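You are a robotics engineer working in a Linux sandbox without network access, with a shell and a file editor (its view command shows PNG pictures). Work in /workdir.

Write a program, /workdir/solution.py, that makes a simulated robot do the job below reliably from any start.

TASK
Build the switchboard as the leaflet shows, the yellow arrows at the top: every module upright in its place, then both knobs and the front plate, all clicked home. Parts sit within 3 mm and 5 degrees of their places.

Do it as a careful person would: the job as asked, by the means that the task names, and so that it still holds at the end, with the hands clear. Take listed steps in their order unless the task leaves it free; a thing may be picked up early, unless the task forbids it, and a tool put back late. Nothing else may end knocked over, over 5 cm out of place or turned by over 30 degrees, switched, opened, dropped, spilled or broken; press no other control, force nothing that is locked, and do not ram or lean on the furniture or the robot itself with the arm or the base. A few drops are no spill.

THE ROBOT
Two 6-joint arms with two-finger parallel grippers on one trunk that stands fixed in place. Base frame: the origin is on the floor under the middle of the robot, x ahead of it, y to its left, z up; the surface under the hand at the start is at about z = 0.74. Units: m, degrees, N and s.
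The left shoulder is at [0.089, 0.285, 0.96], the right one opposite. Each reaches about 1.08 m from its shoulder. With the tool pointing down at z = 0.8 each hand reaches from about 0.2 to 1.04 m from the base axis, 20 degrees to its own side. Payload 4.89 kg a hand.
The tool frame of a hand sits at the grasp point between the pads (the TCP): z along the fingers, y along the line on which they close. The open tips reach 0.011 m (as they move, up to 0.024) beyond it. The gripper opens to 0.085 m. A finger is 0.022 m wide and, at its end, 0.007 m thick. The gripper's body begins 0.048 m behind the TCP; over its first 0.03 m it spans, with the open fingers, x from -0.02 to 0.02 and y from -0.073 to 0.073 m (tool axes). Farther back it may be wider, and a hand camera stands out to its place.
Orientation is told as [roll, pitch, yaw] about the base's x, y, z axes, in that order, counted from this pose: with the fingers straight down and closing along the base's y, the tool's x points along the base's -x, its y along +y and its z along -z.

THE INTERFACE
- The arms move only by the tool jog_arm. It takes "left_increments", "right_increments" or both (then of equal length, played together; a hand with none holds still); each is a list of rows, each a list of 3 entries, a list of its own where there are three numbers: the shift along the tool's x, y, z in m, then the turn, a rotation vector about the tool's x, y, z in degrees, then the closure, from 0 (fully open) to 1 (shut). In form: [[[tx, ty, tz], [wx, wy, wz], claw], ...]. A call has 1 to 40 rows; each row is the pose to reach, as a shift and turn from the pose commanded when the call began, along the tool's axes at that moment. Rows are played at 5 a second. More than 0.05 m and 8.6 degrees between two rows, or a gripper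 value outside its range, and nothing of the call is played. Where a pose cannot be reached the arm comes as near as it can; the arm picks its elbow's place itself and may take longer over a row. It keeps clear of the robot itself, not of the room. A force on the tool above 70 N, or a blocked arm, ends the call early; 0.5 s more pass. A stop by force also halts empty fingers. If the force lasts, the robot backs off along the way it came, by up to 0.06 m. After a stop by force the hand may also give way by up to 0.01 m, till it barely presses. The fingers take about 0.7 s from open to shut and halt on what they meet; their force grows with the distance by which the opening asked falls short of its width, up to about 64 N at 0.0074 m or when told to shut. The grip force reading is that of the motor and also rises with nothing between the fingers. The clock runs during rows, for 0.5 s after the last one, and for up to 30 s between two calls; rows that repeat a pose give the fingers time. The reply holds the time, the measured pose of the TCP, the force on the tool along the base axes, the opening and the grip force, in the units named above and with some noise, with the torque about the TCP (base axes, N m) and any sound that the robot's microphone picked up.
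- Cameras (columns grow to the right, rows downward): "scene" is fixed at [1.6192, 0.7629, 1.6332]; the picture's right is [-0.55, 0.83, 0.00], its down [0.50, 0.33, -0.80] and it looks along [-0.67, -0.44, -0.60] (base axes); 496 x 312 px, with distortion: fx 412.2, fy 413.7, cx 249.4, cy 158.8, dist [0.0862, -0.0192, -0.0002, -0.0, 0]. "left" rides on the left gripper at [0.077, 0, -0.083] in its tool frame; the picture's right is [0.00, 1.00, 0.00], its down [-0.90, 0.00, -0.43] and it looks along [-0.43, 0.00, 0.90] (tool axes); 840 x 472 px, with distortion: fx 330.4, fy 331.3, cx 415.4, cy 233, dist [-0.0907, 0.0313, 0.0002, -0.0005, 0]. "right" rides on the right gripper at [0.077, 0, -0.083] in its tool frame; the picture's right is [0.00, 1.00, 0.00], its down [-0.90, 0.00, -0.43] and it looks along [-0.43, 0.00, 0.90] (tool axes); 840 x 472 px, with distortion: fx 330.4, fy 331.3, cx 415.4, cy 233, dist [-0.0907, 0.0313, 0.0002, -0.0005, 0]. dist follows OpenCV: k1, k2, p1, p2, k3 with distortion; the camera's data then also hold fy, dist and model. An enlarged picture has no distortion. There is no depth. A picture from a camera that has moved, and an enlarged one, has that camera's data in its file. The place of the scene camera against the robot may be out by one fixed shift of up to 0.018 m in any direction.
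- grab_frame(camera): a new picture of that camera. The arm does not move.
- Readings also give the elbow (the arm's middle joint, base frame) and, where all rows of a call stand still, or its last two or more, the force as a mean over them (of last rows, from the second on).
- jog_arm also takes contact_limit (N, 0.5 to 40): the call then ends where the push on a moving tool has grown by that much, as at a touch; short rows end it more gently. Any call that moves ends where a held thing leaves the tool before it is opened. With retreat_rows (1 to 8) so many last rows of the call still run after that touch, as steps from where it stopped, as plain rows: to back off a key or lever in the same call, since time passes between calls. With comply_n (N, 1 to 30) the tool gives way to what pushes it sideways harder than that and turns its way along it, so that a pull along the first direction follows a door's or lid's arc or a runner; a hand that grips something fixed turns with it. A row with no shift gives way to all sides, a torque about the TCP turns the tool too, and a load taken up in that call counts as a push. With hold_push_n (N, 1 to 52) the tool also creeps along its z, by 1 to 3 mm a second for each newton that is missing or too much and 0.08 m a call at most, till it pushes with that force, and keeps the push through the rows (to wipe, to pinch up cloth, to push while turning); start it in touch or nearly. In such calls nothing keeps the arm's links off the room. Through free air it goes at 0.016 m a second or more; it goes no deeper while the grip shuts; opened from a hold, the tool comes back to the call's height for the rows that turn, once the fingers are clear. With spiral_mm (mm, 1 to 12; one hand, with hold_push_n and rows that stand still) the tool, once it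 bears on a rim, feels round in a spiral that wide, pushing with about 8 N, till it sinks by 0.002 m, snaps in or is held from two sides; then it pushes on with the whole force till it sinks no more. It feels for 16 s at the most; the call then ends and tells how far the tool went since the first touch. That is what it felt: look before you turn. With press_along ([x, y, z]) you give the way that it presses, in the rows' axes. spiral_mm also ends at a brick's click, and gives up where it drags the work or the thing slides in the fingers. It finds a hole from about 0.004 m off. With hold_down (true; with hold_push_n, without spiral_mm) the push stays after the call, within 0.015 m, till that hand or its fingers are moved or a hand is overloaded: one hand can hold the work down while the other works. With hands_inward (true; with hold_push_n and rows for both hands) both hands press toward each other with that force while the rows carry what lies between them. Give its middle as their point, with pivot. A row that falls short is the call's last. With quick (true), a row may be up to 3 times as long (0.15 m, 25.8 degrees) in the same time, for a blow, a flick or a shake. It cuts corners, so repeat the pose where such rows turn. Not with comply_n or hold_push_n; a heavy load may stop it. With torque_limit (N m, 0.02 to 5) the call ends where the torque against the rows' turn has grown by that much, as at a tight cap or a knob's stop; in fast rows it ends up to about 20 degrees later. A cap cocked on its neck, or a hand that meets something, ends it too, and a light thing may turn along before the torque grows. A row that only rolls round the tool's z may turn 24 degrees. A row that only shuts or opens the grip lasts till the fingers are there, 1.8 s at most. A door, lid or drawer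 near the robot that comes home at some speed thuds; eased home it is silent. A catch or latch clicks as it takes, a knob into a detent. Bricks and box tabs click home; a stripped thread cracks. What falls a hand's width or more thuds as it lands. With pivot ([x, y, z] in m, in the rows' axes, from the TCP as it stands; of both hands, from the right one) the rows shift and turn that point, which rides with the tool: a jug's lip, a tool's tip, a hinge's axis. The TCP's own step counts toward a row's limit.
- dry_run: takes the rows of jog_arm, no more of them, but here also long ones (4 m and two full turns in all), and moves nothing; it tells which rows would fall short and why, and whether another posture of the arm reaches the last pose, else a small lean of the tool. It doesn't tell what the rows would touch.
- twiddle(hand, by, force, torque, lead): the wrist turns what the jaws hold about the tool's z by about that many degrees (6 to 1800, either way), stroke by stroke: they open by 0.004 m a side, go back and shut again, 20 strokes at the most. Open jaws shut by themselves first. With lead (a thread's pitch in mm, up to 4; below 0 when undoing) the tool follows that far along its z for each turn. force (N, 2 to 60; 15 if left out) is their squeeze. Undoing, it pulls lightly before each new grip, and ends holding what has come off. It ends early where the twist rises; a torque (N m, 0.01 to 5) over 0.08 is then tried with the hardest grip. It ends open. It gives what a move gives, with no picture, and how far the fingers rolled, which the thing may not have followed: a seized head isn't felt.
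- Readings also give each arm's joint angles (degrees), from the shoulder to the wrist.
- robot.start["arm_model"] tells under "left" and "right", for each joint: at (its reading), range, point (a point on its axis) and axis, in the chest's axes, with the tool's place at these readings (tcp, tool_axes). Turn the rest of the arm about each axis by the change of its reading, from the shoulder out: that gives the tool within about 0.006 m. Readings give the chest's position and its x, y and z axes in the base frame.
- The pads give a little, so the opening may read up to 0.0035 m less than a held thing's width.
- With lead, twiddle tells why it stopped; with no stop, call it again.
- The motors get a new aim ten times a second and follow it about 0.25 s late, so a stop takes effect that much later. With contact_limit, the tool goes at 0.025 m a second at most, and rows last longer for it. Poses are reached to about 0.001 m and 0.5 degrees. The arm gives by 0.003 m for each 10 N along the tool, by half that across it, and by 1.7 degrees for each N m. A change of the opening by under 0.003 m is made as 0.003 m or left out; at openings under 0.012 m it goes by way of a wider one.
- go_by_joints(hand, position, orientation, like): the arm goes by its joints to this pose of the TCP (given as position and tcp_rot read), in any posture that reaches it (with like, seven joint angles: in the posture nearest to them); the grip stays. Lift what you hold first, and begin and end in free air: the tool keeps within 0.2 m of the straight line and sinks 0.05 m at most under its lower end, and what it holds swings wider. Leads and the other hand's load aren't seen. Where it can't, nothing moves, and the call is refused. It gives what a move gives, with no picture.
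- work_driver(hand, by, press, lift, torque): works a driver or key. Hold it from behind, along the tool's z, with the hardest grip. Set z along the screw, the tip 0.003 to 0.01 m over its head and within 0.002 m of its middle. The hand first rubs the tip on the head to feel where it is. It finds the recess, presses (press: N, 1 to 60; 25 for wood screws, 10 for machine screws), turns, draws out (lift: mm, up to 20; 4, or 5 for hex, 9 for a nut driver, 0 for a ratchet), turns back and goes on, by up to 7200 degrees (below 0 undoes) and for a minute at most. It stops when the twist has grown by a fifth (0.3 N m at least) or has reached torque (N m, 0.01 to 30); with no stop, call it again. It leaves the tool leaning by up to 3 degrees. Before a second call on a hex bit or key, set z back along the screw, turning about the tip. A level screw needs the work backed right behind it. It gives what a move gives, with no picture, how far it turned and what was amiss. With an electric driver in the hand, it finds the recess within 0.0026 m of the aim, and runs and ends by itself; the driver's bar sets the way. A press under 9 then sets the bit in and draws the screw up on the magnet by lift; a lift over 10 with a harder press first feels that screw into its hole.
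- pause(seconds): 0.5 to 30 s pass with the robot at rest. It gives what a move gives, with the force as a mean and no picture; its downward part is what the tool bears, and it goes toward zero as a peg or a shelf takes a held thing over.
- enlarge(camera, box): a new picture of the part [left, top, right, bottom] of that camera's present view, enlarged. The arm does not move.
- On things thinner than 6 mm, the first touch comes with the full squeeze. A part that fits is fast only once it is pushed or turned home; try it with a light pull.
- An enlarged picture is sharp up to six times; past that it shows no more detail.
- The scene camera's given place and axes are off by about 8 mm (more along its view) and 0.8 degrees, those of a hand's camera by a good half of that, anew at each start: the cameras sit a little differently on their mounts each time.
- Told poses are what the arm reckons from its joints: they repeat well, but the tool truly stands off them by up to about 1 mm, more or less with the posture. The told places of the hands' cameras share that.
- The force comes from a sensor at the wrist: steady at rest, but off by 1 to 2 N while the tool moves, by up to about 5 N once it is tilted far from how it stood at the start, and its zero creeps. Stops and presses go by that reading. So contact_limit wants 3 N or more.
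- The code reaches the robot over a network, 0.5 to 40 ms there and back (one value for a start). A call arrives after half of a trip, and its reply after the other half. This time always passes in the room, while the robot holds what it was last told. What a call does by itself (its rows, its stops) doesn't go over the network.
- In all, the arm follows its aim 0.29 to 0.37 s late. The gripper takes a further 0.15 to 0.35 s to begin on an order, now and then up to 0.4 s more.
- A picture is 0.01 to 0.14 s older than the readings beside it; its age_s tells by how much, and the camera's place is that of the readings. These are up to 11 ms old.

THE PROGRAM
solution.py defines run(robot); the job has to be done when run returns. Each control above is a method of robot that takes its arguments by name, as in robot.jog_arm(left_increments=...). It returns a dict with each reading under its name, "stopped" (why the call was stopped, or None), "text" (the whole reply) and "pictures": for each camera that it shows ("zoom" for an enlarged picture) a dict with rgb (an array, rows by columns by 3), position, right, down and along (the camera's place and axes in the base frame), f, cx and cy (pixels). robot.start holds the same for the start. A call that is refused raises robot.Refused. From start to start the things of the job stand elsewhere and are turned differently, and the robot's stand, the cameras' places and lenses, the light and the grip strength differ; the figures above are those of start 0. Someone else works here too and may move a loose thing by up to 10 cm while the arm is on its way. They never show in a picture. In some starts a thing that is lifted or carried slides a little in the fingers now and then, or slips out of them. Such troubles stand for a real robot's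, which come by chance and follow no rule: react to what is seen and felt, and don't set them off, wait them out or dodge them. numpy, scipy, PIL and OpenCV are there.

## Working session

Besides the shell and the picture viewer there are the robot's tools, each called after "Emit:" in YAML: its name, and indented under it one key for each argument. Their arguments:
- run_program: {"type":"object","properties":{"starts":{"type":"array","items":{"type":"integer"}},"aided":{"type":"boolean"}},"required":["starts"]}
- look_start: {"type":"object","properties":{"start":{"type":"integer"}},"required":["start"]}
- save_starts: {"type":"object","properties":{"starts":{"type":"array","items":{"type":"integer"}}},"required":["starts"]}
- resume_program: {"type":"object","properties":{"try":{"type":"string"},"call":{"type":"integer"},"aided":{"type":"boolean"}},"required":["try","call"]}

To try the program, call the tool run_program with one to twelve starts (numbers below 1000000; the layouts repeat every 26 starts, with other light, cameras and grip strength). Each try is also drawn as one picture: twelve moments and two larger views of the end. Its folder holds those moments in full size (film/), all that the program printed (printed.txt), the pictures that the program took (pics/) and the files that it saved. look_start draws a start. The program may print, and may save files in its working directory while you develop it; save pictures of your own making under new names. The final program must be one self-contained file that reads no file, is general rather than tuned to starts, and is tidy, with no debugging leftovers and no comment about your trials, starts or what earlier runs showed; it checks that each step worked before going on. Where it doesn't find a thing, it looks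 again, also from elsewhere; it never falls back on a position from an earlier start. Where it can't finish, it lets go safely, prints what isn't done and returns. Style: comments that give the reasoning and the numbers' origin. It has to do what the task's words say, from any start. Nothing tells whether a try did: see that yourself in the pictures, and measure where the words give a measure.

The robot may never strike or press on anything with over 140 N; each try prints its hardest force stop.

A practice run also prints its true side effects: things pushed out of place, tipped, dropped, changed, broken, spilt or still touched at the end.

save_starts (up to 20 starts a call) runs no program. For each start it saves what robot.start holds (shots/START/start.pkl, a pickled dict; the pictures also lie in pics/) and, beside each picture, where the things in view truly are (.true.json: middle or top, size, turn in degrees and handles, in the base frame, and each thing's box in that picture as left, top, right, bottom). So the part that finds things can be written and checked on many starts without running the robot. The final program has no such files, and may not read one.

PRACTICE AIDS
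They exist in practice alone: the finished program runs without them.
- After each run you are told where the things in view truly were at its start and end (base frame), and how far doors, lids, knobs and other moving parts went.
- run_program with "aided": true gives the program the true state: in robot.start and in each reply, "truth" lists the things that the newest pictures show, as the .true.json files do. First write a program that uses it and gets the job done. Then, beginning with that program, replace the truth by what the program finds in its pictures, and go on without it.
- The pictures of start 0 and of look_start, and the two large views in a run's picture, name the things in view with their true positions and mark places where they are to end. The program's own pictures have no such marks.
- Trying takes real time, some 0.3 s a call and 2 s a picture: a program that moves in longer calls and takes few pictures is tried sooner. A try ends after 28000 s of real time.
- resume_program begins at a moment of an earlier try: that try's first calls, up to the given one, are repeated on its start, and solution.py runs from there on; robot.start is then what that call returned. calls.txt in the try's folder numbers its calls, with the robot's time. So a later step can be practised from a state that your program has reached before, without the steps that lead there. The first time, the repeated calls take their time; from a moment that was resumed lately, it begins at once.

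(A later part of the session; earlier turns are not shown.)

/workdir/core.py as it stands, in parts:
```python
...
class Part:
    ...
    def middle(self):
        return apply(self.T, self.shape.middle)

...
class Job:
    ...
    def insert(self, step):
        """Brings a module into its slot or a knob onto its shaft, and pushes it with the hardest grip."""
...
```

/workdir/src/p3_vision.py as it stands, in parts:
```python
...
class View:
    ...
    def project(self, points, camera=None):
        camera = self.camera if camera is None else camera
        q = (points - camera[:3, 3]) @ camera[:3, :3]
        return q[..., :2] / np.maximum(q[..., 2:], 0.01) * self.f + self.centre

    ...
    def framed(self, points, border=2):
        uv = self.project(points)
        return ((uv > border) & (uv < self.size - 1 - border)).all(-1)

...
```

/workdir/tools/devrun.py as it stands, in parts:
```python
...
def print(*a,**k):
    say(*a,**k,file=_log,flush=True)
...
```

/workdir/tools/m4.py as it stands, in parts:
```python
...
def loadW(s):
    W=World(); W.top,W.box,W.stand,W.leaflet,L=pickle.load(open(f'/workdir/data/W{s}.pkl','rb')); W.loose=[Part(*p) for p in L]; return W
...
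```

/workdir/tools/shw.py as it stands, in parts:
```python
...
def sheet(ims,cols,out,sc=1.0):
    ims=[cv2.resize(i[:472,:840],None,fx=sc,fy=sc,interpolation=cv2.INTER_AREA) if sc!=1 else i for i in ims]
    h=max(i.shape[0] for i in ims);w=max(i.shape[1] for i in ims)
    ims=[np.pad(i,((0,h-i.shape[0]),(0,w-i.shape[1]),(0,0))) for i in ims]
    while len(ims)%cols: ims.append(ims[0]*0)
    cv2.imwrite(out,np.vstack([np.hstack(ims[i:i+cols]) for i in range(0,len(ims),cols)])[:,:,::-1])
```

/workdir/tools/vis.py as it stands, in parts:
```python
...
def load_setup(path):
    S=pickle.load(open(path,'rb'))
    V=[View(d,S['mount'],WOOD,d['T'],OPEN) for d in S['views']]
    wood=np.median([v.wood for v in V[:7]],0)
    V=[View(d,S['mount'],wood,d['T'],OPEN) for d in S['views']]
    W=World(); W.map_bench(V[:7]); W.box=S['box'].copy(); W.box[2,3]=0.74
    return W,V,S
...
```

```bash
cd /workdir && cat src/p7_job.py
```

```text
# ---------------------------------------------------------------- the job

# The leaflet's board, row by row from the yellow arrows down and from left to right.
ROWS = [["two-way switch", "light switch", "light switch", "light switch", "bell push", "two-way switch"],
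        ["fan regulator", "light switch", "light switch", "dimmer"],
        ["five-pin insert", "power switch", "charger", "five-pin insert"]]
KNOBS = [("white knob", "fan regulator"), ("black knob", "dimmer")]
# Position, yaw and pitch of views that together cover what the left hand can reach of the bench.
SURVEY = [(0.50, 0.38, 1.12, 0, 10), (0.50, 0.06, 1.12, 0, 10), (0.70, 0.08, 1.12, 0, 0), (0.78, 0.12, 1.10, 0, -28),
          (0.80, 0.40, 1.10, 0, -25), (0.70, 0.40, 1.12, 0, 0), (0.72, 0.27, 1.10, -70, -35)]
TRIES = 8
PROUD = 1.0  # mm by which a part that is home stands off what it sits on


def leaflet_steps():
    """Each part with the pose that it is to have in the box's frame, in the leaflet's order."""
    steps = []
    for y, row in zip((ROW_PITCH, 0, -ROW_PITCH), ROWS):
        x = -3 * PITCH
        for kind in row:
            width = PITCH * round(2 * SHAPES[kind].high[0] / MM / PITCH)
            steps.append(Part(kind, pose(np.array([x + width / 2, y, BOX_TOP - NECK + PROUD]) * MM)))
            x += width
    dials = {step.kind: step.T for step in steps}
    steps += [Part(knob, raised(dials[dial], (FACE + PROUD) * MM)) for knob, dial in KNOBS]
    return steps + [Part("front plate", pose((BOX_TOP + PROUD) * MM * UP))]


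def either_way(values):
    return [sign * value for value in values for sign in ((-1, 1) if value else (1,))]


def awkwardness(T):
    """How far the hand is tilted, in degrees; a tilt that brings the camera down counts for more."""
    return np.degrees(np.arccos(min(1, -T[2, 2]))) * (1.2 if T[2, 0] < 0 else 1)


def grips(part, bench, pitches, anyhow=False):
    """Hand poses that close on a part, each with the width held and a cost in degrees.

    To be fitted, a module is taken by the ends of its head; only to be moved, also crosswise or by its body.
    """
    if part.flat:
        yield from plate_grips(part, pitches, anyhow)
        return
    if part.round:  # lying, it is taken near its top, so that the fingers clear the bench once it stands
        holds = [(turn("z", a) @ X, KNOB_HEIGHT * (0.5 if part.upright else 0.8), 0) for a in range(0, 180, 15)]
    else:
        holds = [(Y, (NECK + FACE) / 2, 0), (X, (NECK + FACE) / 2, 20), (Y, NECK / 2, 40), (X, NECK / 2, 50)]
    for axis, height, cost in holds if anyhow or part.round else holds[:1]:
        width = np.ptp(part.shape.corners @ axis)
        for along in (part.T[:3, :3] @ axis, part.T[:3, :3] @ -axis):
            for pitch in pitches if abs(along[2]) < (0.15 if part.round else 0.75) else ():
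                R = turn("z", heading(along) - 90) @ turn("x", np.degrees(np.arcsin(along[2]))) @ hand_axes(0, pitch)
                tips = apply(part.T, height * MM * UP) + 2.5 * MM * R[:, 2]
                tips[2] = max(tips[2], bench + (2 + 11 * abs(R[2, 0])) * MM)  # the pad's lower corner clears the bench
                yield pose(tips - tip_reach(width) * R[:, 2], R), width, cost


def plate_grips(part, pitches, anyhow):
    """To be fitted, the plate is held by a divider's upper half, so that it meets the modules before the fingers do.

    Only to be moved, it is held deeper, and as near to its middle as the arm reaches.
    """
    for offset in either_way((0, 12, 24, 36, 48)) if anyhow else [0]:
        for pitch, y, yaw in product(pitches, (-ROW_PITCH / 2, ROW_PITCH / 2), (0, 180)):
            point = apply(part.T, np.array([offset, y, 1.5 if anyhow and not part.astray else 3.5]) * MM)
            T = with_tips_at(point, part.T[:3, :3] @ hand_axes(yaw, pitch), DIVIDER * MM)
            yield T, DIVIDER * MM, 2 * abs(offset)


class Job:
    def __init__(self, robot):
        self.robot, self.world = robot, World()
        self.hand = Hand(robot, self.world)
        self.arm = self.hand.arm
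        self.to_do, self.is_set_up, self.clicks_before = leaflet_steps(), False, 0

    # ---- finding things

    def survey(self):
        views = []
        for *position, yaw, pitch in SURVEY:
            self.hand.go(pose(position, hand_axes(yaw, pitch)))
            views.append(self.hand.look())
        return views

    def take_stock(self, views):
        """Finds the leaflet, the plate and the small parts afresh. The last view is too flat for small things."""
        self.world.find_leaflet(views)
        if not any(part.flat for part in self.world.fitted):
            self.world.find_plate(views)
        for view in views[:-1]:
            self.world.observe(view)
        print('stock', [(p.kind, p.middle.round(3).tolist(), int(p.upright)) for p in self.world.loose], 'missing', self.missing())

    def missing(self):
        wanted = Counter(step.kind for step in self.to_do if step not in self.world.fitted)
        return wanted - Counter(part.kind for part in self.world.loose)

    def set_up(self):
        """Parks the right arm, finds the box, tunes the camera on it, and finds the parts."""
        world, hand, arm = self.world, self.hand, self.arm
        right = Arm(self.robot, "right")
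        right.move(pose([*right.aim[:2, 3], 1.13], DOWN), rest=0)
        right.move(pose([0.33, -0.48, 1.15], DOWN))
        arm.move(pose([*arm.aim[:2, 3], 1.12], DOWN))
        views = self.survey()
        hand.wood = np.median([view.wood for view in views], 0)
        world.map_bench(views)
        world.find_box(views)
        world.find_leaflet(views)
        close = []
        for yaw, pitches in [(-130, (-15, 0)), (-60, (0, -15)), (10, (-30, -15)), (80, (-20, 0)), (150, (0, -15))]:
            close += hand.look_at(self.box_top(), 0.27, yaws=(yaw - 20, yaw, yaw + 20), pitches=pitches)
        world.box, _ = fit(BOX, world.box, close + views, world.surroundings(), FLAT + [0, 0, 2 * MM, 0, 0, 0],
                           (12, 9, 6, 4, 2.5, 1.5), mount=MOUNT_PLAY)
        T = hand.over(apply(world.box, np.array([0, ROW_PITCH / 2, BOX_TOP + 2]) * MM), 0, self.along_rows())
        hand.go(raised(T, 0.05), 0)
        hand.check(arm.move(T))
        if not hand.touch(-0.016 * UP):
            raise Trouble("the box isn't where it was seen")
        world.bench = world.box[2, 3] = hand.lowest() - BOX_TOP * MM
        hand.withdraw(raised(T, 0.06))
        world.box, share = fit(BOX, world.box, close + views, world.surroundings(), reaches=(2, 1.2, 0.8), mount=MOUNT_PLAY)
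        print('cal', len(close), round(share, 2), world.bench)
        if share < 0.6 or len(close) < 3:
            raise Trouble("the pictures of the box don't agree")
        hand.mount = inv(close[0].told) @ close[0].camera
        world.box = max([world.box, spun(world.box, 180)], key=lambda T: sum(likeness(BOX, T, view)[0] for view in close))
        self.take_stock(views)
        self.is_set_up = True

    def box_top(self):
        return apply(self.world.box, BOX_TOP * MM * UP)

    def along_rows(self):
        """The hand's yaws at which its jaws close across the box's rows."""
        return [heading(self.world.box[:, 0]) + a for a in (0, 180)]

    def look_at_box(self):
        """A picture of the box, which is measured in it; None if it isn't there."""
        for view in self.hand.look_at(self.box_top(), 0.27):
            if self.world.follow_box(view, (6, 4, 2.5, 1.5, 0.8)):
                return view
        return None

    def search_near(self, spot):
        """Looks for missing parts from three sides of a spot."""
        views = self.hand.look_at(spot, 0.31, count=3)
        for view in views:
            self.world.observe(view)
        for kind in self.missing() if len(views) > 1 else ():
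            self.world.find_astray(kind, views, spot)

    # ---- taking and putting down

    def can_take(self, part, T, width):
        """The opening with which the hand can come to a grip along its own axis, or None."""
        things, need = self.world.things(without=part), MM if part.astray else 2.5 * MM
        for opening in (width + 12 * MM, width + 7 * MM):
            if all(self.hand.room(backed(T, by), opening, things) > need + by / 10 for by in (0, 0.02, 0.045, STAND_OFF)):
                return opening
        return None

    def take(self, part, choose):
        """Picks a part up. `choose` gives a grip for it (pose, width, opening, more) or None; `more` is returned."""
        world, hand, arm, looked = self.world, self.hand, self.arm, False
        for _ in range(4):
            grip = choose(part)
            if grip is None:
                raise Trouble(f"no way to take the {part.kind}")
            T, width, opening, more = grip
            before = backed(T, STAND_OFF)
            if looked and norm(before[:3, 3] - arm.aim[:3, 3]) < 0.025 and angle_between(before, arm.aim) < 16:
                break
            hand.go(before, opening)
            view, kind, looked = hand.look(), part.kind, True
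            part = world.confirm(part, view)
            world.observe(view)
            if part is None or part.kind != kind:
                raise Trouble(f"the {kind} isn't where it was")
        else:
            raise Trouble(f"no steady view of the {part.kind}")
        hand.check(arm.move(backed(T, 0.035), opening))
        if arm.move(T, step=0.005, contact_limit=5):
            hand.withdraw(before)
            raise Trouble(f"the fingers met something on the way to the {part.kind}")
        arm.play([T], 0 if part.flat else width - SQUEEZE)  # the plate is long, and its weight pries at the grip
        if abs(arm.gap - width + 1.5 * MM) > 3 * MM:
            hand.let_go(opening)
            hand.withdraw(before)
            raise Trouble(f"the fingers didn't close on the {part.kind}")
        print('took', part.kind, part.middle, arm.gap, arm.squeeze, round(awkwardness(T)))
        world.loose.remove(part)
        part.T, part.astray = inv(arm.pose) @ part.T, False
        if not part.flat:
            part.T[1, 3] -= part.middle[1]  # the jaws have centred it
        hand.held = part
        hand.check(arm.move(raised(arm.aim, CARRY), rest=0))
        return more

    def turn_needed(self, A, B):
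        return abs(self.hand.reach.spin_between(A, B))

    def grip_for_seat(self, part, step):
        """A nearly upright grip with which the hand also has room at the part's seat, and that seat."""
        if not part.upright:
            return None
        world, things = self.world, self.world.things(without=part)
        spins = range(0, 360, 30) if part.round else (0, 180) if part.flat else [0]
        lowest = 0.014 if part.flat else 0.002  # the fingers get no deeper than the modules' rockers
        options = grips(part, world.bench, [0] if part.flat else either_way((0, 10, 20)))
        for T, width, _ in sorted(options, key=lambda grip: awkwardness(grip[0]) + self.turn_needed(self.arm.aim, grip[0]) / 40):
            opening = self.can_take(part, T, width)
            ends = [(world.box @ spun(step.T, spin) @ inv(part.T) @ T, spin) for spin in spins if opening]
            for there, spin in sorted(ends, key=lambda end: self.turn_needed(T, end[0])):
                if all(self.hand.room(raised(there, by), width + 7 * MM, things) > 2 * MM for by in (lowest, 0.04, CARRY)):
                    return T, width, opening, spun(step.T, spin)
        return None

    def free_places(self, part, near):
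        """Places within easy reach, the nearest first, whose surroundings leave the part some room."""
        world, half = self.world, min(part.shape.high[:2]) + (0.03 if part.flat else 0.04)
        places = np.vstack([near[:2], GRID[::8, ::8].reshape(-1, 2)])
        places = np.column_stack([places, np.full(len(places), world.bench + 0.01)])
        out = norm(places[:, :2] - LEFT_SHOULDER, axis=1)
        places = places[world.on_bench(places, half) & (out > 0.35) & (out < 0.75)]
        for shape, T in world.things(without=part) + [(BOX_ROOM, world.box)]:
            places = places[shape.depth(apply(inv(T), places)) > half]
        return sorted(places - 0.01 * UP, key=lambda place: norm(place - near))

    def can_leave(self, part, S, T, width):
        """Whether the part has room in the pose S on the bench, and the hand, at T, room to come and go."""
        things, rim = self.world.things(without=part), apply(S, part.shape.rim[::4])
        return (all(self.hand.room(P, width + 12 * MM, things) > 4 * MM
                    for P in (T, raised(T, CARRY), backed(T, 0.04), backed(T, STAND_OFF)))
                and all(shape.depth(apply(inv(place), rim)).min() > 0.02 for shape, place in things)
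                and self.world.on_bench(rim, 0.02).all())

    def handholds(self, part, sides):
        """Grips that can be taken and that can set the part down on one of these sides; with that resting pose.

        To turn a part by a right angle, it is taken with the hand tilted one way and set down with it tilted the other.
        """
        rests = [spun(rested(part.kind, side, 0, np.zeros(3)), spin) for side in sides
                 for spin in ([0] if side == "foot" else range(0, 360, 15 if part.round else 180))]
        options = []
        for T, width, cost in grips(part, self.world.bench, range(-60, 61, 6), anyhow=True):
            for rest in rests if self.hand.reach.margin(T) > 0 else ():
                there = rest @ inv(part.T) @ T
                if (abs(there[2, 1]) < 0.06 and there[2, 2] < -0.45  # jaws level, fingers downward
                        and apply(there, hand_points(round(width / MM) + 12))[:, 2].min() > 1.4 * MM):
                    cost += max(awkwardness(T), awkwardness(there)) + self.turn_needed(self.arm.aim, T) / 40
                    options.append((cost, T, width, rest))
                    break
        for _, T, width, rest in sorted(options, key=first):
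            opening = self.can_take(part, T, width)
            if opening:
                yield T, width, opening, rest

    def grip_to_ready(self, part, step):
        """A grip, and a pose on the bench from which the part can go to its seat, or else at least be stood up."""
        places = self.free_places(part, part.middle)
        for sides in (["foot"], ["side", "end"])[:2 - part.flat]:
            for T, width, opening, rest in islice(self.handholds(part, sides), 6):
                hand = inv(part.T) @ T
                for place in places[:30]:
                    ends = [pose(place, turn("z", yaw)) @ rest for yaw in range(0, 360, 30)]
                    for S in sorted(ends, key=lambda S: self.turn_needed(T, S @ hand)):
                        if self.can_leave(part, S, S @ hand, width):
                            now, part.T, part.astray = (part.T, part.astray), S, False
                            ready = self.grip_for_seat(part, step) if part.upright else any(self.handholds(part, ["foot"]))
                            part.T, part.astray = now
                            if ready:
                                return T, width, opening, S
        return None

    def put_down(self, S, slack=6 * MM):
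        """Sets the load on the bench in the pose S; `slack` is how much sooner than thought it may touch."""
        hand, arm, load = self.hand, self.arm, self.hand.held
        hand.go(raised(S @ inv(load.T), CARRY))
        hand.look_at_load()
        T = S @ inv(load.T)
        hand.check(arm.move(raised(T, 0.045), rest=0))
        hand.touch(-0.05 * UP)
        print('put', (arm.pose[2, 3] - T[2, 3]) * 1e3)
        if arm.pose[2, 3] > T[2, 3] + slack:
            raise Trouble(f"something is in the way of the {load.kind}")
        hand.let_go(arm.gap + 12 * MM)
        load.T = S
        self.world.loose.append(load)
        hand.withdraw(backed(arm.aim, STAND_OFF))

    def set_aside(self):
        """Puts the load down as it hangs, on the side away from the box, which may have been moved."""
        load, now = self.hand.held, self.arm.pose @ self.hand.held.T
        under = np.array([*apply(now, load.shape.middle)[:2], apply(now, load.shape.corners)[:, 2].min()])
        for place in self.free_places(load, HOME - [0.12, 0.1, 0]):
            for yaw in either_way((0, 60, 120, 180)):
                S = pose(place, turn("z", yaw)) @ shifted(now, -under)
                if self.can_leave(load, S, S @ inv(load.T), self.arm.gap):
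                    return self.put_down(S, 0.025)
        raise Trouble(f"no place to put the {load.kind}")

    def fetch(self, step):
        """Takes a part for the step, first standing it up or moving it if need be. Returns its seat."""
        for _ in range(5):
            parts = [part for part in self.world.loose if part.kind == step.kind]
            parts = [part for part in parts if part.astray] or sorted(parts, key=lambda part: -part.T[2, 2])
            if not parts:
                raise Trouble(f"no {step.kind} is to be seen")
            for part in parts:
                if self.grip_for_seat(part, step):
                    return self.take(part, lambda part: self.grip_for_seat(part, step))
            part = next((part for part in parts if self.grip_to_ready(part, step)), parts[0])
            self.put_down(self.take(part, lambda part: self.grip_to_ready(part, step)))
        raise Trouble(f"the {step.kind} won't stand ready")

    # ---- fitting

    def lower_onto(self, seat):
        """Measures load and board in one picture, and lowers the load until it touches.

        Returns the hand's pose for the seat.
        """
        world, hand, load = self.world, self.hand, self.hand.held
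        # The heights over its seat at which it just clears the knobs and modules, the shaft, or the modules' heads.
        clear = [0.032, 0.016] if load.flat else [0.016] if load.round else [0.038]
        for height in clear:
            hand.go(raised(world.box @ seat @ inv(load.T), height + (0.004 if height < clear[0] else 0.015)))
            view, seen = hand.look_at_load()
            if not seen:
                raise Trouble(f"the {load.kind} doesn't sit as it was taken")
            if not world.follow_box(view):
                raise Trouble("the box isn't where it was")
        T = world.box @ seat @ inv(load.T)
        self.clicks_before = self.arm.clicks
        hand.settle(raised(T, clear[-1]), (0.4 if load.flat or load.round else 0.8) * MM)
        hand.touch(-(clear[-1] + 0.003) * UP, 5)
        print('proud', (self.arm.pose[2, 3] - T[2, 3]) * 1e3)
        return T

    def insert(self, step):
        """Brings a module into its slot or a knob onto its shaft, and pushes it with the hardest grip."""
        hand, arm = self.hand, self.arm
        seat = self.fetch(step)
        for _ in range(3):
            T = self.lower_onto(seat)
            if arm.pose[2, 3] < T[2, 3] + (8 if step.round else 12) * MM:  # on the rim it would stand at 11 or 21 mm
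                break
            hand.withdraw(raised(arm.aim, 0.03))
        else:
            raise Trouble(f"the {step.kind} doesn't go in")
        arm.play([arm.aim], 0)
        hand.push_down()
        print('pushed', (arm.pose[2, 3] - T[2, 3]) * 1e3)
        hand.let_go(2 * step.shape.high[1] + 7 * MM)
        self.world.fitted.append(step)
        hand.withdraw(raised(T, 0.05))

    def lay_plate(self, step):
        """Sets the plate's windows over the modules; from there it sinks by its own weight."""
        world, hand = self.world, self.hand
        T = self.lower_onto(self.fetch(step))
        plate = hand.held
        hand.let_go((DIVIDER + 7) * MM)
        hand.withdraw(raised(T, 0.06))
        plate.T, plate.astray = world.box @ raised(step.T, 4 * MM), True
        judge(plate, hand.look_at(self.box_top(), 0.27, count=2), world.things(), (5, 3, 2, 1.2, 0.8))
        heights = apply(inv(world.box @ step.T) @ plate.T, centred(0.19, 0.23, 0))[:, 2]
        print('plate lies', heights * 1e3, (inv(world.box) @ plate.T)[:2, 3] * 1e3, plate.share)
        if plate.share < 0.55 or heights.max() > 6 * MM:  # on a module's head it would stand at 10 mm
            raise Trouble("the plate hasn't sunk")
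        world.fitted.append(step)

    def press(self, point, gap):
        """Presses with the fingertips on a point given in the box's frame."""
        hand = self.hand
        if not self.look_at_box():
            raise Trouble("the box isn't where it was")
        T = raised(hand.over(apply(self.world.box, point), gap, self.along_rows()), 0.01)
        hand.go(raised(T, 0.03), gap)
        hand.settle(T, 0.5 * MM)
        if not hand.touch(-0.02 * UP):
            raise Trouble("there is nothing to press")
        print('press at', (hand.lowest() - self.world.bench - point[2]) * 1e3)
        hand.push_down()
        print('pressed', (hand.lowest() - self.world.bench - point[2]) * 1e3, self.arm.clicks - self.clicks_before)
        hand.withdraw(raised(T, 0.03))

    def do(self, step):
        """Fits a part, and presses it until it is heard to click home."""
        if step not in self.world.fitted:
            (self.lay_plate if step.flat else self.insert)(step)
        if step.flat:
            spots = [([x, y * ROW_PITCH / 2, PLATE_THICK], 0) for x in (0, -50, 50) for y in (-1, 1)]
        elif step.round:
            spots = [([0, 0, KNOB_HEIGHT], 0)]
        else:
            spots = [([0, 0, FACE], LENGTH - 5)]  # on the head's two ends, clear of rocker and shaft
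        for k, (point, gap) in enumerate(spots):
            if self.arm.clicks == self.clicks_before or step.flat and k < 2:
                self.press(apply(step.T, MM * np.array(point)), gap * MM)
        if self.arm.clicks == self.clicks_before:
            self.world.fitted.remove(step)
            raise Trouble(f"the {step.kind} doesn't click home")

    # ---- mishaps

    def recover(self, thorough):
        """Frees the hand, and looks at what has changed: nearby first, then, if need be, everywhere."""
        world, hand, arm = self.world, self.hand, self.arm
        arm.play([arm.aim])
        if not hand.holds():
            hand.held = None
        spot = np.array([*arm.pose[:2, 3], world.bench + 0.02])
        hand.withdraw(raised(arm.aim, np.clip(world.bench + 0.14 - arm.aim[2, 3], 0, CARRY)))
        if hand.held:
            self.set_aside()
        if not self.is_set_up:
            return
        if thorough:
            world.loose = [part for part in world.loose if not part.astray]
        near, box_seen = hand.look_at(spot, 0.33), self.look_at_box()
        if box_seen:
            for view in near:
                world.observe(view)
            if self.missing():
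                self.search_near(spot)
        print('recover', bool(box_seen), self.missing())
        if thorough or self.missing() or not box_seen:
            views = self.survey()
            if not box_seen:
                world.find_box(views)
                if not self.look_at_box():
                    raise Trouble("the box isn't to be seen well")
            self.take_stock(views)
            for place in (world.box, world.stand):
                if self.missing() and place is not None:
                    self.search_near(apply(place, 0.03 * UP))

    def persist(self, action, *arguments):
        for attempt in range(TRIES):
            try:
                if attempt:
                    self.recover(thorough=attempt % 3 == 0)
                return action(*arguments)
            except Trouble as trouble:
                print(f"Trouble: {trouble}")
        raise Trouble("too many tries")

    def build(self):
        self.persist(self.set_up)
        self.finish()

    def finish(self):
        while self.to_do:
            print('==', self.to_do[0].kind)
            self.persist(self.do, self.to_do[0])
            self.to_do.pop(0)
            self.note()

    def note(self):
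        pass


def run(robot):
    job = Job(robot)
    try:
        job.build()
        print("The switchboard is built.")
    except Trouble:
        print("Not done:", ", ".join(step.kind for step in job.to_do))
    job.hand.go(pose(HOME, DOWN))
```

```bash
cd /workdir && cat tools/devrun.py tools/mock.py tools/m4.py tools/vis.py tools/shw.py tools/sub.py tools/build.sh tools/summ.py; ls runs data view
```

```text
import pickle, base64, time, traceback
np.set_printoptions(precision=4,suppress=True,linewidth=200)
def draw(view,things,name):
    im=view.rgb.copy()
    for shape,T in things:
        P=apply(T,shape.rim); s=view.clear(P,things)
        for u,v in view.project(P[s]): cv2.circle(im,(int(round(u*16)),int(round(v*16))),16,(0,255,0),-1,cv2.LINE_AA,4)
    cv2.imwrite(name,im[...,::-1])
def freeze(J,name):
    w=J.world; P=lambda ps:[(p.kind,p.T) for p in ps]
    pickle.dump(dict(bench=w.bench,top=np.packbits(w.top),box=w.box,stand=w.stand,leaflet=w.leaflet,loose=P(w.loose),fitted=P(w.fitted),to_do=P(J.to_do),
        mount=J.hand.mount,wood=J.hand.wood,held=P([J.hand.held]) if J.hand.held else None,opening=J.arm.opening,reach=vars(J.hand.reach),time=J.arm.reply['time_s']),open(name,'wb'))
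def thaw(robot,S):
    Reach.__init__=lambda s,start: vars(s).update(S['reach'])
    J=Job(robot); w=J.world; P=lambda ps:[Part(*p) for p in ps]
    w.bench,w.box,w.stand,w.leaflet=S['bench'],S['box'],S['stand'],S['leaflet']
    w.top=np.unpackbits(S['top'])[:w.top.size].reshape(w.top.shape)>0
    steps=leaflet_steps(); n=len(S['fitted']); m=len(S['to_do'])
    w.loose,w.fitted,J.to_do=P(S['loose']),steps[:n],steps[len(steps)-m:]
    J.hand.mount,J.hand.wood,J.arm.opening=S['mount'],S['wood'],S['opening']
    J.hand.held=P(S['held'])[0] if S['held'] else None
    J.is_set_up=True
    return J
_log=open('log.txt','w')
say=print
def print(*a,**k):
    say(*a,**k,file=_log,flush=True)
class Logged:
    def __init__(s,r,n=0): s.r=r; s.start=r.start; s.n=n
    def enlarge(s,**k):
        s.n+=1; print(f'  #{s.n} look'); return s.r.enlarge(**k)
    def jog_arm(s,**k):
        s.n+=1; a=s.r.jog_arm(**k); rows=k.get('left_increments') or []
        t=[l[:160] for l in a['text'].split('\n') if not l.startswith(('left','right','chest','time'))]
        print(f'  #{s.n}',a['time_s'],len(rows),np.round(rows[-1][0],4) if rows else '',{x:y for x,y in k.items() if 'incre' not in x and x!='press_along'} or '',a['left_position'],a['left_tcp_rot'],'F',a['left_contact_force'],a['left_wrist_torque'],a['left_finger_gap'],a['left_grip_force'],*t)
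        return a
Job.note=lambda J: freeze(J,f's{17-len(J.to_do)}_{J.robot.n}.pkl')
_run=run
def run(robot):
    try: _run(Logged(robot))
    except Exception:
        print(traceback.format_exc()); raise
"""planner test without vision: a kinematic stand-in for the robot"""
from vis import *
import core,time
np.set_printoptions(precision=3,suppress=True,linewidth=200)
START=pickle.load(open('/workdir/shots/0/start.pkl','rb'))
class Fake:
    start=START
def desc(T):
    return f"[{T[0,3]:.3f} {T[1,3]:.3f} {T[2,3]:.3f} yaw {hand_yaw(T):.0f} pitch {np.degrees(np.arcsin(T[2,0])):.0f}]"
def mock(W,verbose=True):
    J=Job(Fake()); J.world=W; J.hand.world=W; A=J.arm; H=J.hand
    A.aim=A.pose=pose(HOME,DOWN); A.rows=0
    def play(poses,opening=None,**o):
        if opening is not None: A.opening=A.gap=opening
        A.rows+=len(poses)
        worst=min(H.reach.margin(P) for P in poses)
        if worst<-2: print('   OUT OF REACH',round(worst,1),desc(poses[-1]))
        A.aim=A.pose=poses[-1]
    A.play=play
    def take(part,choose):
        g=choose(part)
        if g is None: raise Trouble('no way to take '+part.kind+str(part.middle))
        T,width,opening,more=g
        H.go(backed(T,STAND_OFF),opening); A.move(T); A.gap=width
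        if verbose>1 or part.flat or part.round: print('   take',part.kind,part.middle,desc(T),'margin',round(H.reach.margin(T)),('off',apply(inv(part.T),with_tips(T,width)).round(3)) if part.flat else '')
        W.loose.remove(part); part.T=inv(T)@part.T; H.held=part; A.move(raised(T,CARRY)); return more
    def with_tips(T,w): return apply(T,[0,0,tip_reach(w)])
    def put_down(S,slack=0):
        load=H.held; T=S@inv(load.T); H.go(raised(T,CARRY)); A.move(T); H.held=None; load.T=S; W.loose.append(load); A.move(backed(T,STAND_OFF))
        if verbose>1 or load.flat or load.round: print('   put',load.middle,desc(T))
    J.take,J.put_down=take,put_down
    for step in list(J.to_do):
        t=time.time()
        try:
            seat=J.fetch(step); load=H.held; T=W.box@seat@inv(load.T)
            H.go(raised(T,0.053)); A.move(raised(T,0.01)); H.held=None; W.fitted.append(step); A.move(raised(T,0.05))
            if verbose>1 or abs(T[2,0])>0.1 or step.flat: print('   seat',step.kind,desc(T))
            P=H.over(apply(W.box@step.T,[0,0.033,0.008] if step.flat else [0,0,0.016] if step.round else [0,0,0.032]),0 if step.flat or step.round else 0.0396,J.along_rows())
            if abs(P[2,0])>0.1: print('   press',step.kind,desc(P))
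        except Trouble as e:
            print('   TROUBLE',step.kind,e); H.held=None; A.aim=A.pose=pose(HOME,DOWN)
            if step not in W.fitted: W.fitted.append(step)
        if time.time()-t>3: print('   slow',step.kind,round(time.time()-t,1))
    print('   rows',A.rows)
if __name__=='__main__':
  for s in map(int,sys.argv[1:]):
    W,V,S=load_setup(f'/workdir/runs/010_start{s}/S.pkl')
    print('start',s)
    W.find_leaflet(V[:7]); W.find_plate(V[:7])
    for v in V[:6]: W.observe(v)
    compare(W,s)
    pickle.dump((W.top,W.box,W.stand,W.leaflet,[(p.kind,p.T) for p in W.loose]),open(f'/workdir/data/W{s}.pkl','wb'))
    mock(W)
from mock import *
def loadW(s):
    W=World(); W.top,W.box,W.stand,W.leaflet,L=pickle.load(open(f'/workdir/data/W{s}.pkl','rb')); W.loose=[Part(*p) for p in L]; return W
if __name__=='__main__':
    for s in map(int,sys.argv[2:]): print('start',s); mock(loadW(s),int(sys.argv[1]))
import sys; sys.path.insert(0,'/workdir'); sys.path.insert(0,'/workdir/tools')
from core import *
import pickle,json,glob
from shw import sheet
def draw(view,things,im=None,col=(0,255,0),others=()):
    im=view.rgb.copy() if im is None else im
    for shape,T in things:
        P=apply(T,shape.rim); s=view.clear(P,[(shape,T)]+list(others))
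        for u,v in view.project(P[s]): cv2.circle(im,(int(round(u*16)),int(round(v*16))),16,col,-1,cv2.LINE_AA,4)
    return im
def rest_pose(shape,R,x,y,z=0.74):
    T=pose([0,0,0],R); c=apply(T,shape.middle); T[:3,3]=[x-c[0],y-c[1],z-apply(T,shape.corners)[:,2].min()]; return T
NAMES={'phone charger insert':'charger','light dimmer':'dimmer','white fan knob':'white knob','black dimmer knob':'black knob'}
def undist(pic):
    p=dict(pic); K=np.array([[p['f'],0,p['cx']],[0,p['fy'],p['cy']],[0,0,1]]);K2=K.copy();K2[1,1]=p['f']
    p['rgb']=cv2.undistort(p['rgb'],K,np.array(p['dist']),None,K2); return p
def truth(s):
    th={}
    for c in ['scene','right','left']:
        for t in json.load(open(f'/workdir/shots/{s%26}/pics/000_{c}.true.json'))['things']:
            t['name']=NAMES.get(t['name'],t['name']); th[(t['name'],tuple(t['centre']))]=t
    return list(th.values())
def load_setup(path):
    S=pickle.load(open(path,'rb'))
    V=[View(d,S['mount'],WOOD,d['T'],OPEN) for d in S['views']]
    wood=np.median([v.wood for v in V[:7]],0)
    V=[View(d,S['mount'],wood,d['T'],OPEN) for d in S['views']]
    W=World(); W.map_bench(V[:7]); W.box=S['box'].copy(); W.box[2,3]=0.74
    return W,V,S
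def compare(W,s):
    used=set()
    for t in truth(s):
        if t['name'] not in SHAPES: continue
        c=np.array(t['centre']); p=min(W.loose,key=lambda p:norm(p.middle-c)); d=norm(p.middle-c)
        if d>0.015: print('  MISSING',t['name'],c); continue
        used.add(id(p))
        dy=wrap(heading(p.T[:3,1])-90-t['yaw']) if not p.round else 0
        bad=p.kind!=t['name'] or abs(dy)>4 or d>0.004 or p.upright!=(t['tilt']<10)
        if bad or p.match<1.1: print('  ','BAD' if bad else 'low',t['name'],p.kind,c,((p.middle-c)*1e3).round(1),round(dy,1),t['tilt'],round(p.match,2),round(p.share,2))
    for p in W.loose:
        if id(p) not in used: print('  extra',p.kind,p.middle.round(3),round(p.match,2),round(p.share,2))
import pickle,cv2,numpy as np,sys
def sheet(ims,cols,out,sc=1.0):
    ims=[cv2.resize(i[:472,:840],None,fx=sc,fy=sc,interpolation=cv2.INTER_AREA) if sc!=1 else i for i in ims]
    h=max(i.shape[0] for i in ims);w=max(i.shape[1] for i in ims)
    ims=[np.pad(i,((0,h-i.shape[0]),(0,w-i.shape[1]),(0,0))) for i in ims]
    while len(ims)%cols: ims.append(ims[0]*0)
    cv2.imwrite(out,np.vstack([np.hstack(ims[i:i+cols]) for i in range(0,len(ims),cols)])[:,:,::-1])
def sub(path,old,new):
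    s=open('/workdir/src/'+path).read(); assert s.count(old)==1,(path,s.count(old),old); open('/workdir/src/'+path,'w').write(s.replace(old,new))
#!/bin/bash
cd /workdir; cat src/p*.py > core.py
if [ -n "$1" ]; then cat core.py "$@" > solution.py; else cp core.py solution.py; fi
import json,pickle,collections
for s in range(26):
    th={}
    for c in ['scene','right','left']:
        for t in json.load(open(f'shots/{s}/pics/000_{c}.true.json'))['things']:
            th[(t['name'],tuple(t['centre']))]=t
    st=pickle.load(open(f'shots/{s}/start.pkl','rb'))
    print('==',s,st['left_position'],st['right_position'],st['chest position'],st['pictures']['scene']['position'],len(th))
    for k in sorted(th):
        t=th[k]
        if s<3 or 'box' in t['name'] or 'knob' in t['name'] or 'plate' in t['name'] or 'leaf' in t['name']:
            print('   ',t['name'],t['centre'],t['size'],t['yaw'],t['tilt'],t['foot_top_z'])
    print('   ',dict(collections.Counter(k[0] for k in sorted(th))))
    print('    tilted',[(t['name'],t['tilt']) for t in th.values() if t['tilt']>5])
data:
D3.pkl
D3b.pkl
W0.pkl
W11.pkl
W17.pkl
W8.pkl
cal3.npy

runs:
002_start1
004_start3
005_start3
006_start3
007_start3
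008_start3
009_start1
009_start13
009_start22
009_start5
010_start0
010_start11
010_start17
010_start8
011_start0
012_start0
013_start0
014_start0
015_start0
015_start11

view:
a.png
a0.png
a1.png
a11.png
a13.png
a17.png
a22.png
a5.png
a8.png
b.png
right_0.png
right_12.png
right_18.png
right_24.png
right_6.png
scene_0.png
scene_18.png
scene_9.png
```

View /workdir/start0/pics/000_scene.png

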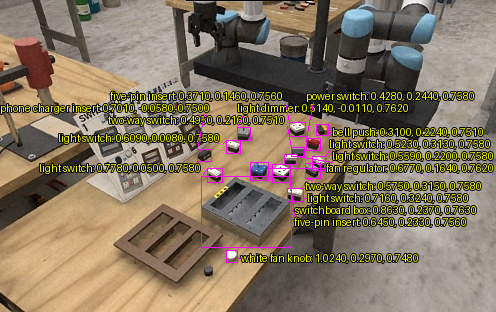

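```bash
cd /workdir && tools/build.sh && python3 tools/m4.py 1 0 8 11 17; grep -v '^  #' runs/015_start0/log.txt | head -150; ls runs/015_start0 runs/015_start0/film
```

```text
start 0
   take white knob [1.024 0.297 0.748] [1.020 0.303 0.768 yaw 120 pitch 20] margin 1 
   OUT OF REACH -9.6 [1.020 0.303 0.843 yaw 120 pitch 20]
   seat white knob [0.904 0.243 0.826 yaw 120 pitch 20]
   take black knob [1.096 0.276 0.748] [1.085 0.283 0.768 yaw 150 pitch 36] margin 3 
   put [0.804 0.062 0.748] [0.798 0.051 0.768 yaw -120 pitch 36]
   take black knob [0.804 0.062 0.748] [0.804 0.062 0.769 yaw -120 pitch 0] margin 42 
   take front plate [1.086 0.131 0.767] [1.078 0.164 0.790 yaw 0 pitch -42] margin 2 ('off', array([-0.008, -0.033,  0.009]))
   put [0.612 0.062 0.744] [0.604 0.095 0.767 yaw 0 pitch -42]
   take front plate [0.612 0.062 0.744] [0.612 0.029 0.767 yaw 0 pitch 0] margin 59 ('off', array([0.   , 0.033, 0.003]))
   seat front plate [0.863 0.204 0.814 yaw -0 pitch 0]
   rows 973
start 8
   take white knob [0.997 0.379 0.748] [0.993 0.378 0.769 yaw -165 pitch 10] margin 3 
   seat white knob [0.881 0.180 0.827 yaw -159 pitch 10]
   TROUBLE black knob no way to take black knob[1.113 0.385 0.752]
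   take front plate [1.083 0.182 0.767] [1.078 0.215 0.790 yaw 1 pitch -36] margin 3 ('off', array([-0.009, -0.033,  0.008]))
   put [0.548 0.254 0.744] [0.543 0.287 0.767 yaw 0 pitch -36]
   take front plate [0.548 0.254 0.744] [0.548 0.221 0.767 yaw 0 pitch 0] margin 33 ('off', array([0.   , 0.033, 0.003]))
   seat front plate [0.843 0.144 0.814 yaw 6 pitch 0]
   rows 946
start 11
   take white knob [0.851 0.565 0.748] [0.851 0.565 0.769 yaw 135 pitch 0] margin 45 
   take black knob [0.965 0.645 0.748] [0.961 0.647 0.769 yaw 150 pitch 10] margin 17 
   seat black knob [0.873 0.301 0.827 yaw 161 pitch 10]
   take front plate [1.028 0.506 0.767] [1.009 0.533 0.790 yaw 45 pitch -12] margin 3 ('off', array([-0.011, -0.033,  0.004]))
   OUT OF REACH -12.0 [1.009 0.533 0.865 yaw 45 pitch -12]
   put [0.676 0.126 0.744] [0.650 0.148 0.767 yaw 60 pitch -12]
   take front plate [0.676 0.126 0.744] [0.705 0.110 0.767 yaw 60 pitch 0] margin 55 ('off', array([-0.   ,  0.033,  0.003]))
   seat front plate [0.872 0.356 0.814 yaw 131 pitch 0]
   rows 932
start 17
   take white knob [0.822 0.558 0.748] [0.822 0.558 0.769 yaw 45 pitch 0] margin 48 
   take black knob [0.974 0.662 0.748] [0.970 0.661 0.769 yaw 15 pitch -10] margin 17 
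   seat black knob [0.899 0.356 0.827 yaw 3 pitch -10]
   take front plate [1.029 0.507 0.767] [1.009 0.535 0.790 yaw -134 pitch 12] margin 2 ('off', array([-0.011, -0.033,  0.004]))
   OUT OF REACH -12.0 [1.009 0.535 0.865 yaw -134 pitch 12]
   put [0.644 0.126 0.744] [0.618 0.148 0.767 yaw -120 pitch 12]
   take front plate [0.644 0.126 0.744] [0.673 0.110 0.767 yaw -120 pitch 0] margin 58 ('off', array([-0.   ,  0.033,  0.003]))
   seat front plate [0.896 0.301 0.814 yaw -132 pitch 0]
   rows 957
cal 5 0.92 0.7397853253684264
plate 23.0 0.9169211973121564 [1.0864 0.1293 0.7628]
stock [('front plate', [1.086, 0.129, 0.767], 1), ('bell push', [0.31, 0.224, 0.75], 0), ('five-pin insert', [0.371, 0.146, 0.756], 1), ('power switch', [0.428, 0.244, 0.757], 1), ('two-way switch', [0.496, 0.216, 0.75], 0), ('light switch', [0.523, 0.313, 0.757], 1), ('light switch', [0.559, 0.221, 0.757], 1), ('two-way switch', [0.575, 0.315, 0.757], 1), ('dimmer', [0.515, -0.011, 0.762], 1), ('light switch', [0.61, 0.008, 0.757], 1), ('five-pin insert', [0.645, 0.233, 0.756], 1), ('fan regulator', [0.677, 0.164, 0.762], 1), ('charger', [0.702, -0.058, 0.75], 0), ('light switch', [0.717, 0.324, 0.757], 1), ('light switch', [0.778, 0.05, 0.757], 1), ('white knob', [1.024, 0.296, 0.748], 1), ('black knob', [1.096, 0.275, 0.748], 1)] missing Counter()
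== two-way switch
took two-way switch [0.5747 0.3146 0.7573] 0.0449 37.9 [0.0004 0.0004 0.    ]
held two-way switch 0.95 [ 1.0229  0.0885 -0.2709] [ 0.0197 -0.1543  0.0196]
box 0.31 [1.6317 1.376 ] 0.16
Trouble: the box isn't where it was
held two-way switch 0.93 [-0.1237  0.1473  0.4041] [0.0241 0.0749 0.1167]
put -0.5085504113016004
box 0.22 [2.7179 1.3225] 0.32
recover False Counter()
box 0.96 [ 0.2547 -0.2744] 0.04
plate 23.0 0.8246474555487431 [1.0865 0.1295 0.7628]
stock [('bell push', [0.31, 0.224, 0.75], 0), ('five-pin insert', [0.371, 0.146, 0.756], 1), ('power switch', [0.428, 0.244, 0.757], 1), ('two-way switch', [0.496, 0.216, 0.75], 0), ('light switch', [0.524, 0.313, 0.757], 1), ('light switch', [0.559, 0.221, 0.757], 1), ('dimmer', [0.515, -0.011, 0.762], 1), ('light switch', [0.61, 0.008, 0.757], 1), ('five-pin insert', [0.644, 0.233, 0.756], 1), ('fan regulator', [0.677, 0.164, 0.762], 1), ('charger', [0.702, -0.058, 0.75], 0), ('light switch', [0.717, 0.324, 0.757], 1), ('light switch', [0.778, 0.05, 0.757], 1), ('white knob', [1.024, 0.297, 0.748], 1), ('black knob', [1.096, 0.275, 0.748], 1), ('two-way switch', [0.453, 0.126, 0.757], 1), ('front plate', [1.087, 0.129, 0.767], 1)] missing Counter()
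took two-way switch [0.4521 0.1261 0.7573] 0.0452 37.7 [ 0.0005  0.0006 -0.0004]
held two-way switch 0.91 [ 0.5452 -0.0706  0.0609] [ 0.0125 -0.0113  0.0229]
box 0.96 [-0.4405  0.2032] -0.06
held two-way switch 0.97 [-0.1039  0.0326  0.1192] [0.0127 0.0311 0.0912]
box 0.98 [0.2342 0.0687] -0.06
settled 1 0.32
proud 1.1478786516290196
pushed -1.852121348370983
== light switch
took light switch [0.6089 0.0083 0.7573] 0.0449 37.7 [ 0.0004  0.0001 -0.0004]
held light switch 0.86 [-0.2699 -0.4032 -0.0897] [-0.0929 -0.7501 -0.0126]
box 0.89 [ 0.4191 -0.3138] 0.06
held light switch 0.84 [-0.4402  0.126  -0.0387] [-0.0053  0.0266  0.1579]
box 0.91 [ 0.1984 -0.0104] 0.08
settled 2 0.53
proud 1.3987978672737045
pushed -1.3012021327263312
== light switch
took light switch [0.716  0.3243 0.7573] 0.0449 37.8 [-0.0003 -0.0003 -0.0003]
held light switch 0.94 [ 0.2998 -0.0518 -0.1049] [ 0.0243  0.1198 -0.2511]
box 0.93 [ 0.8544 -0.17  ] 0.13
held light switch 0.94 [0.2585 0.2705 0.0944] [ 0.0718  0.1787 -0.0273]
box 0.95 [0.2108 0.2405] -0.04
settled 2 0.34
proud 6.308142619963597
pushed -1.391857380036443
== light switch
took light switch [0.7776 0.0501 0.7573] 0.0449 37.8 [-0.0006 -0.0006 -0.0003]
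held light switch 0.92 [ 0.0023 -0.1574  0.3684] [-0.0303  0.1611 -0.0439]
box 0.94 [ 0.7407 -0.5414] 0.1
held light switch 0.92 [0.1205 0.2824 0.0076] [ 0.075   0.0225 -0.0463]
box 0.92 [-0.2932  0.2939] 0.0
settled 1 0.28
proud 1.0208620516209965
pushed -1.4791379483789502
== bell push
took bell push [0.3098 0.224  0.7503] 0.0449 37.6 [-0.0003  0.0004  0.0001]
held bell push 0.88 [ 0.2028 -0.2319 -0.2608] [-0.0404  0.6844  0.0573]
put 0.2423187609821298
took bell push [0.4514 0.1258 0.7503] 0.0449 38.1 [ 0.0001  0.0004 -0.0005]
held bell push 0.93 [-0.9868  0.0254 -0.0812] [-0.0499  0.479   0.3483]
put -0.693708407824345
took bell push [0.451  0.1262 0.7573] 0.0449 43.1 [ 0.0004  0.0006 -0.0003]
held bell push 0.95 [-0.1929 -0.0444  0.4158] [ 0.0053 -0.6748 -0.0592]
box 0.92 [ 0.4609 -0.2399] 0.12
held bell push 0.95 [ 0.107   0.3685 -0.379 ] [ 0.0756 -0.2746  0.0546]
box 0.9 [ 0.4381 -0.3939] -0.0
settled 0 0.39
proud 1.4575534669063472
pushed -1.2424465330935774
== two-way switch
took two-way switch [0.4956 0.2163 0.7503] 0.0449 37.6 [ 0.0004  0.0001 -0.0001]
held two-way switch 0.95 [-1.1652 -0.09   -0.1718] [ 0.0043  0.4089 -0.1941]
put -1.1324037106248408
took two-way switch [0.4838 0.158  0.7573] 0.0449 37.4 [ 0.     -0.0001 -0.0003]
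held two-way switch 0.97 [ 0.3903 -0.0863  0.1682] [ 0.0036 -0.4208 -0.1577]
box 0.92 [0.65   0.0545] 0.19
held two-way switch 0.92 [-0.0896  0.1499 -0.5122] [ 0.0426  0.8791 -0.1555]
box 0.91 [-0.2112  0.0321] 0.0
settled 0 0.37
proud 1.4431905354262975
pushed -1.8568094645736721
== fan regulator
took fan regulator [0.6773 0.1637 0.7618] 0.0452 37.9 [ 0.0006  0.0007 -0.0002]
Trouble: stopped in row 2 (left hand): the held thing left the tool; the commanded pose is now the measured one
box 0.84 [0.6011 0.1349] 0.1
recover True Counter()
took fan regulator [0.6694 0.149  0.7618] 0.0449 37.6 [ 0.0002 -0.0004 -0.0001]
held fan regulator 0.83 [0.3205 0.0864 0.0999] [ 0.0343  0.0893 -0.2548]
box 0.87 [-0.1298 -0.1852] -0.03
held fan regulator 0.82 [-0.1114 -0.2253  0.034 ] [ 0.0122 -0.0616 -0.0402]
box 0.89 [ 0.1708 -0.082 ] -0.02
settled 0 0.39
proud 1.4324857560363835
pushed -0.16751424396366232
== light switch
took light switch [0.5227 0.3127 0.7573] 0.0449 37.3 [-0.0003 -0.0005 -0.0003]
held light switch 0.93 [ 0.7706 -0.1426 -0.5193] [ 0.0397 -0.2266 -0.1615]
box 0.83 [ 0.9271 -0.2915] -0.03
held light switch 0.94 [-0.0481  0.1582  0.409 ] [ 0.077   0.1941 -0.0392]
box 0.88 [-0.0255  0.2543] -0.02
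settled 4 0.65
proud 7.014168271811783
pushed -0.5858317281882686
== light switch
took light switch [0.5587 0.2201 0.7573] 0.0449 37.4 [ 0.0001 -0.0004  0.0002]
held light switch 0.96 [0.3996 0.2847 2.4756] [0.0527 0.3803 0.0415]
box 0.84 [ 0.9775 -0.1059] -0.08
held light switch 0.92 [-0.0169 -0.2037  0.3346] [-0.0473  0.0922 -0.0756]
box 0.86 [-0.1207 -0.0583] 0.03
settled 1 0.39
proud 1.2892306809104692
pushed -3.5107693190894462
== dimmer
took dimmer [ 0.5141 -0.0107  0.7618] 0.0452 39.9 [-0.      0.0001 -0.0005]
Trouble: stopped in row 7 (left hand): the held thing left the tool; the commanded pose is now the measured one
box 0.74 [ 0.2385 -0.0824] -0.09
recover True Counter()
took dimmer [0.6761 0.0737 0.7618] 0.0449 37.1 [-0.0001  0.0007  0.0001]
held dimmer 0.84 [ 0.0984 -0.0732  3.921 ] [-0.0244 -0.5092  0.1191]
box 0.87 [ 0.1995 -0.134 ] 0.05
held dimmer 0.9 [-0.3774  0.0309  1.2104] [-0.0312  0.5727  0.1331]
box 0.89 [0.0803 0.0521] 0.03
settled 4 0.63
proud 1.1683729380267405
pushed -0.3316270619733164
== five-pin insert
took five-pin insert [0.6443 0.233  0.7558] 0.0449 37.3 [ 0.0007 -0.0003  0.0003]
held five-pin insert 0.98 [ 0.2813 -0.2908  0.2912] [-0.049  -0.2394 -0.0395]
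box 0.86 [ 0.3731 -0.1873] 0.01
held five-pin insert 0.97 [-0.0963  0.1754 -0.3419] [0.0285 0.1011 0.1215]
box 0.88 [0.0984 0.0476] 0.0
settled 0 0.29
proud 1.6493007350698585
pushed 0.049300735069812696
== power switch
took power switch [0.4277 0.2436 0.7573] 0.0449 37.2 [-0.0003 -0.0001 -0.0005]
held power switch 0.97 [ 0.4824  0.2227 -0.0027] [-0.0267  0.4545  0.1858]
box 0.87 [0.7638 0.1655] -0.12
held power switch 0.93 [ 0.0571 -0.2683 -0.0108] [-0.0918  0.0578  0.0295]
box 0.88 [-0.0827 -0.1628] -0.0
settled 0 0.19
proud 6.505145285754854
pushed 0.005145285754903917
== charger
took charger [ 0.7018 -0.0573  0.7501] 0.0449 37.7 [-0.0002 -0.0003  0.0004]
held charger 0.95 [-0.8424  0.0374  0.2733] [-0.0456  0.7202  0.2801]
put 0.06222294206459367
took charger [ 0.7089 -0.0346  0.7558] 0.0449 37.8 [ 0.0002  0.0001 -0.0004]
held charger 0.95 [-0.0512  0.0038  0.5917] [-0.0255  0.7582  0.1199]
box 0.84 [0.4681 0.1637] -0.06
held charger 0.95 [ 0.0369 -0.0594  0.2235] [-0.0156  0.2173  0.0423]
box 0.88 [ 0.0767 -0.2699] -0.03
settled 5 0.47
proud 0.5929365235384232
runs/015_start0:
calls.txt
film
film.png
log.txt
pics
printed.txt
s10_313.pkl
s11_330.pkl
s12_347.pkl
s13_381.pkl
s14_398.pkl
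s15_416.pkl
s16_446.pkl
s17_487.pkl
s1_85.pkl
s2_104.pkl
s3_123.pkl
s4_141.pkl
s5_182.pkl
s6_211.pkl
s7_240.pkl
s8_261.pkl
s9_279.pkl
solution.py

runs/015_start0/film:
00_0s.png
01_29s.png
02_86s.png
03_116s.png
04_148s.png
05_186s.png
06_262s.png
07_328s.png
08_410s.png
09_510s.png
10_705s.png
11_795s.png
```

```bash
cd /workdir && cat > /tmp/k8.py <<'EOF'
import sys; sys.path.insert(0,'/workdir/tools')
from m4 import *
W,V,S=load_setup('/workdir/runs/010_start8/S.pkl')
W=loadW(8)
k=[p for p in W.loose if p.kind=='black knob'][0]
print(k.T)
ims=[]
for v in V:
    if v.framed(k.middle[None],20)[0]:
        u=v.project(k.middle).astype(int); ims.append(cv2.resize(v.rgb[max(0,u[1]-40):u[1]+40,max(0,u[0]-50):u[0]+50],None,fx=4,fy=4,interpolation=cv2.INTER_CUBIC))
sheet(ims,3,'/workdir/view/a.png')
EOF
python3 /tmp/k8.py
```

```text
[[-0.02   0.254  0.967  1.105]
 [-0.156  0.954 -0.254  0.387]
 [-0.987 -0.156  0.021  0.752]
 [ 0.     0.     0.     1.   ]]
```

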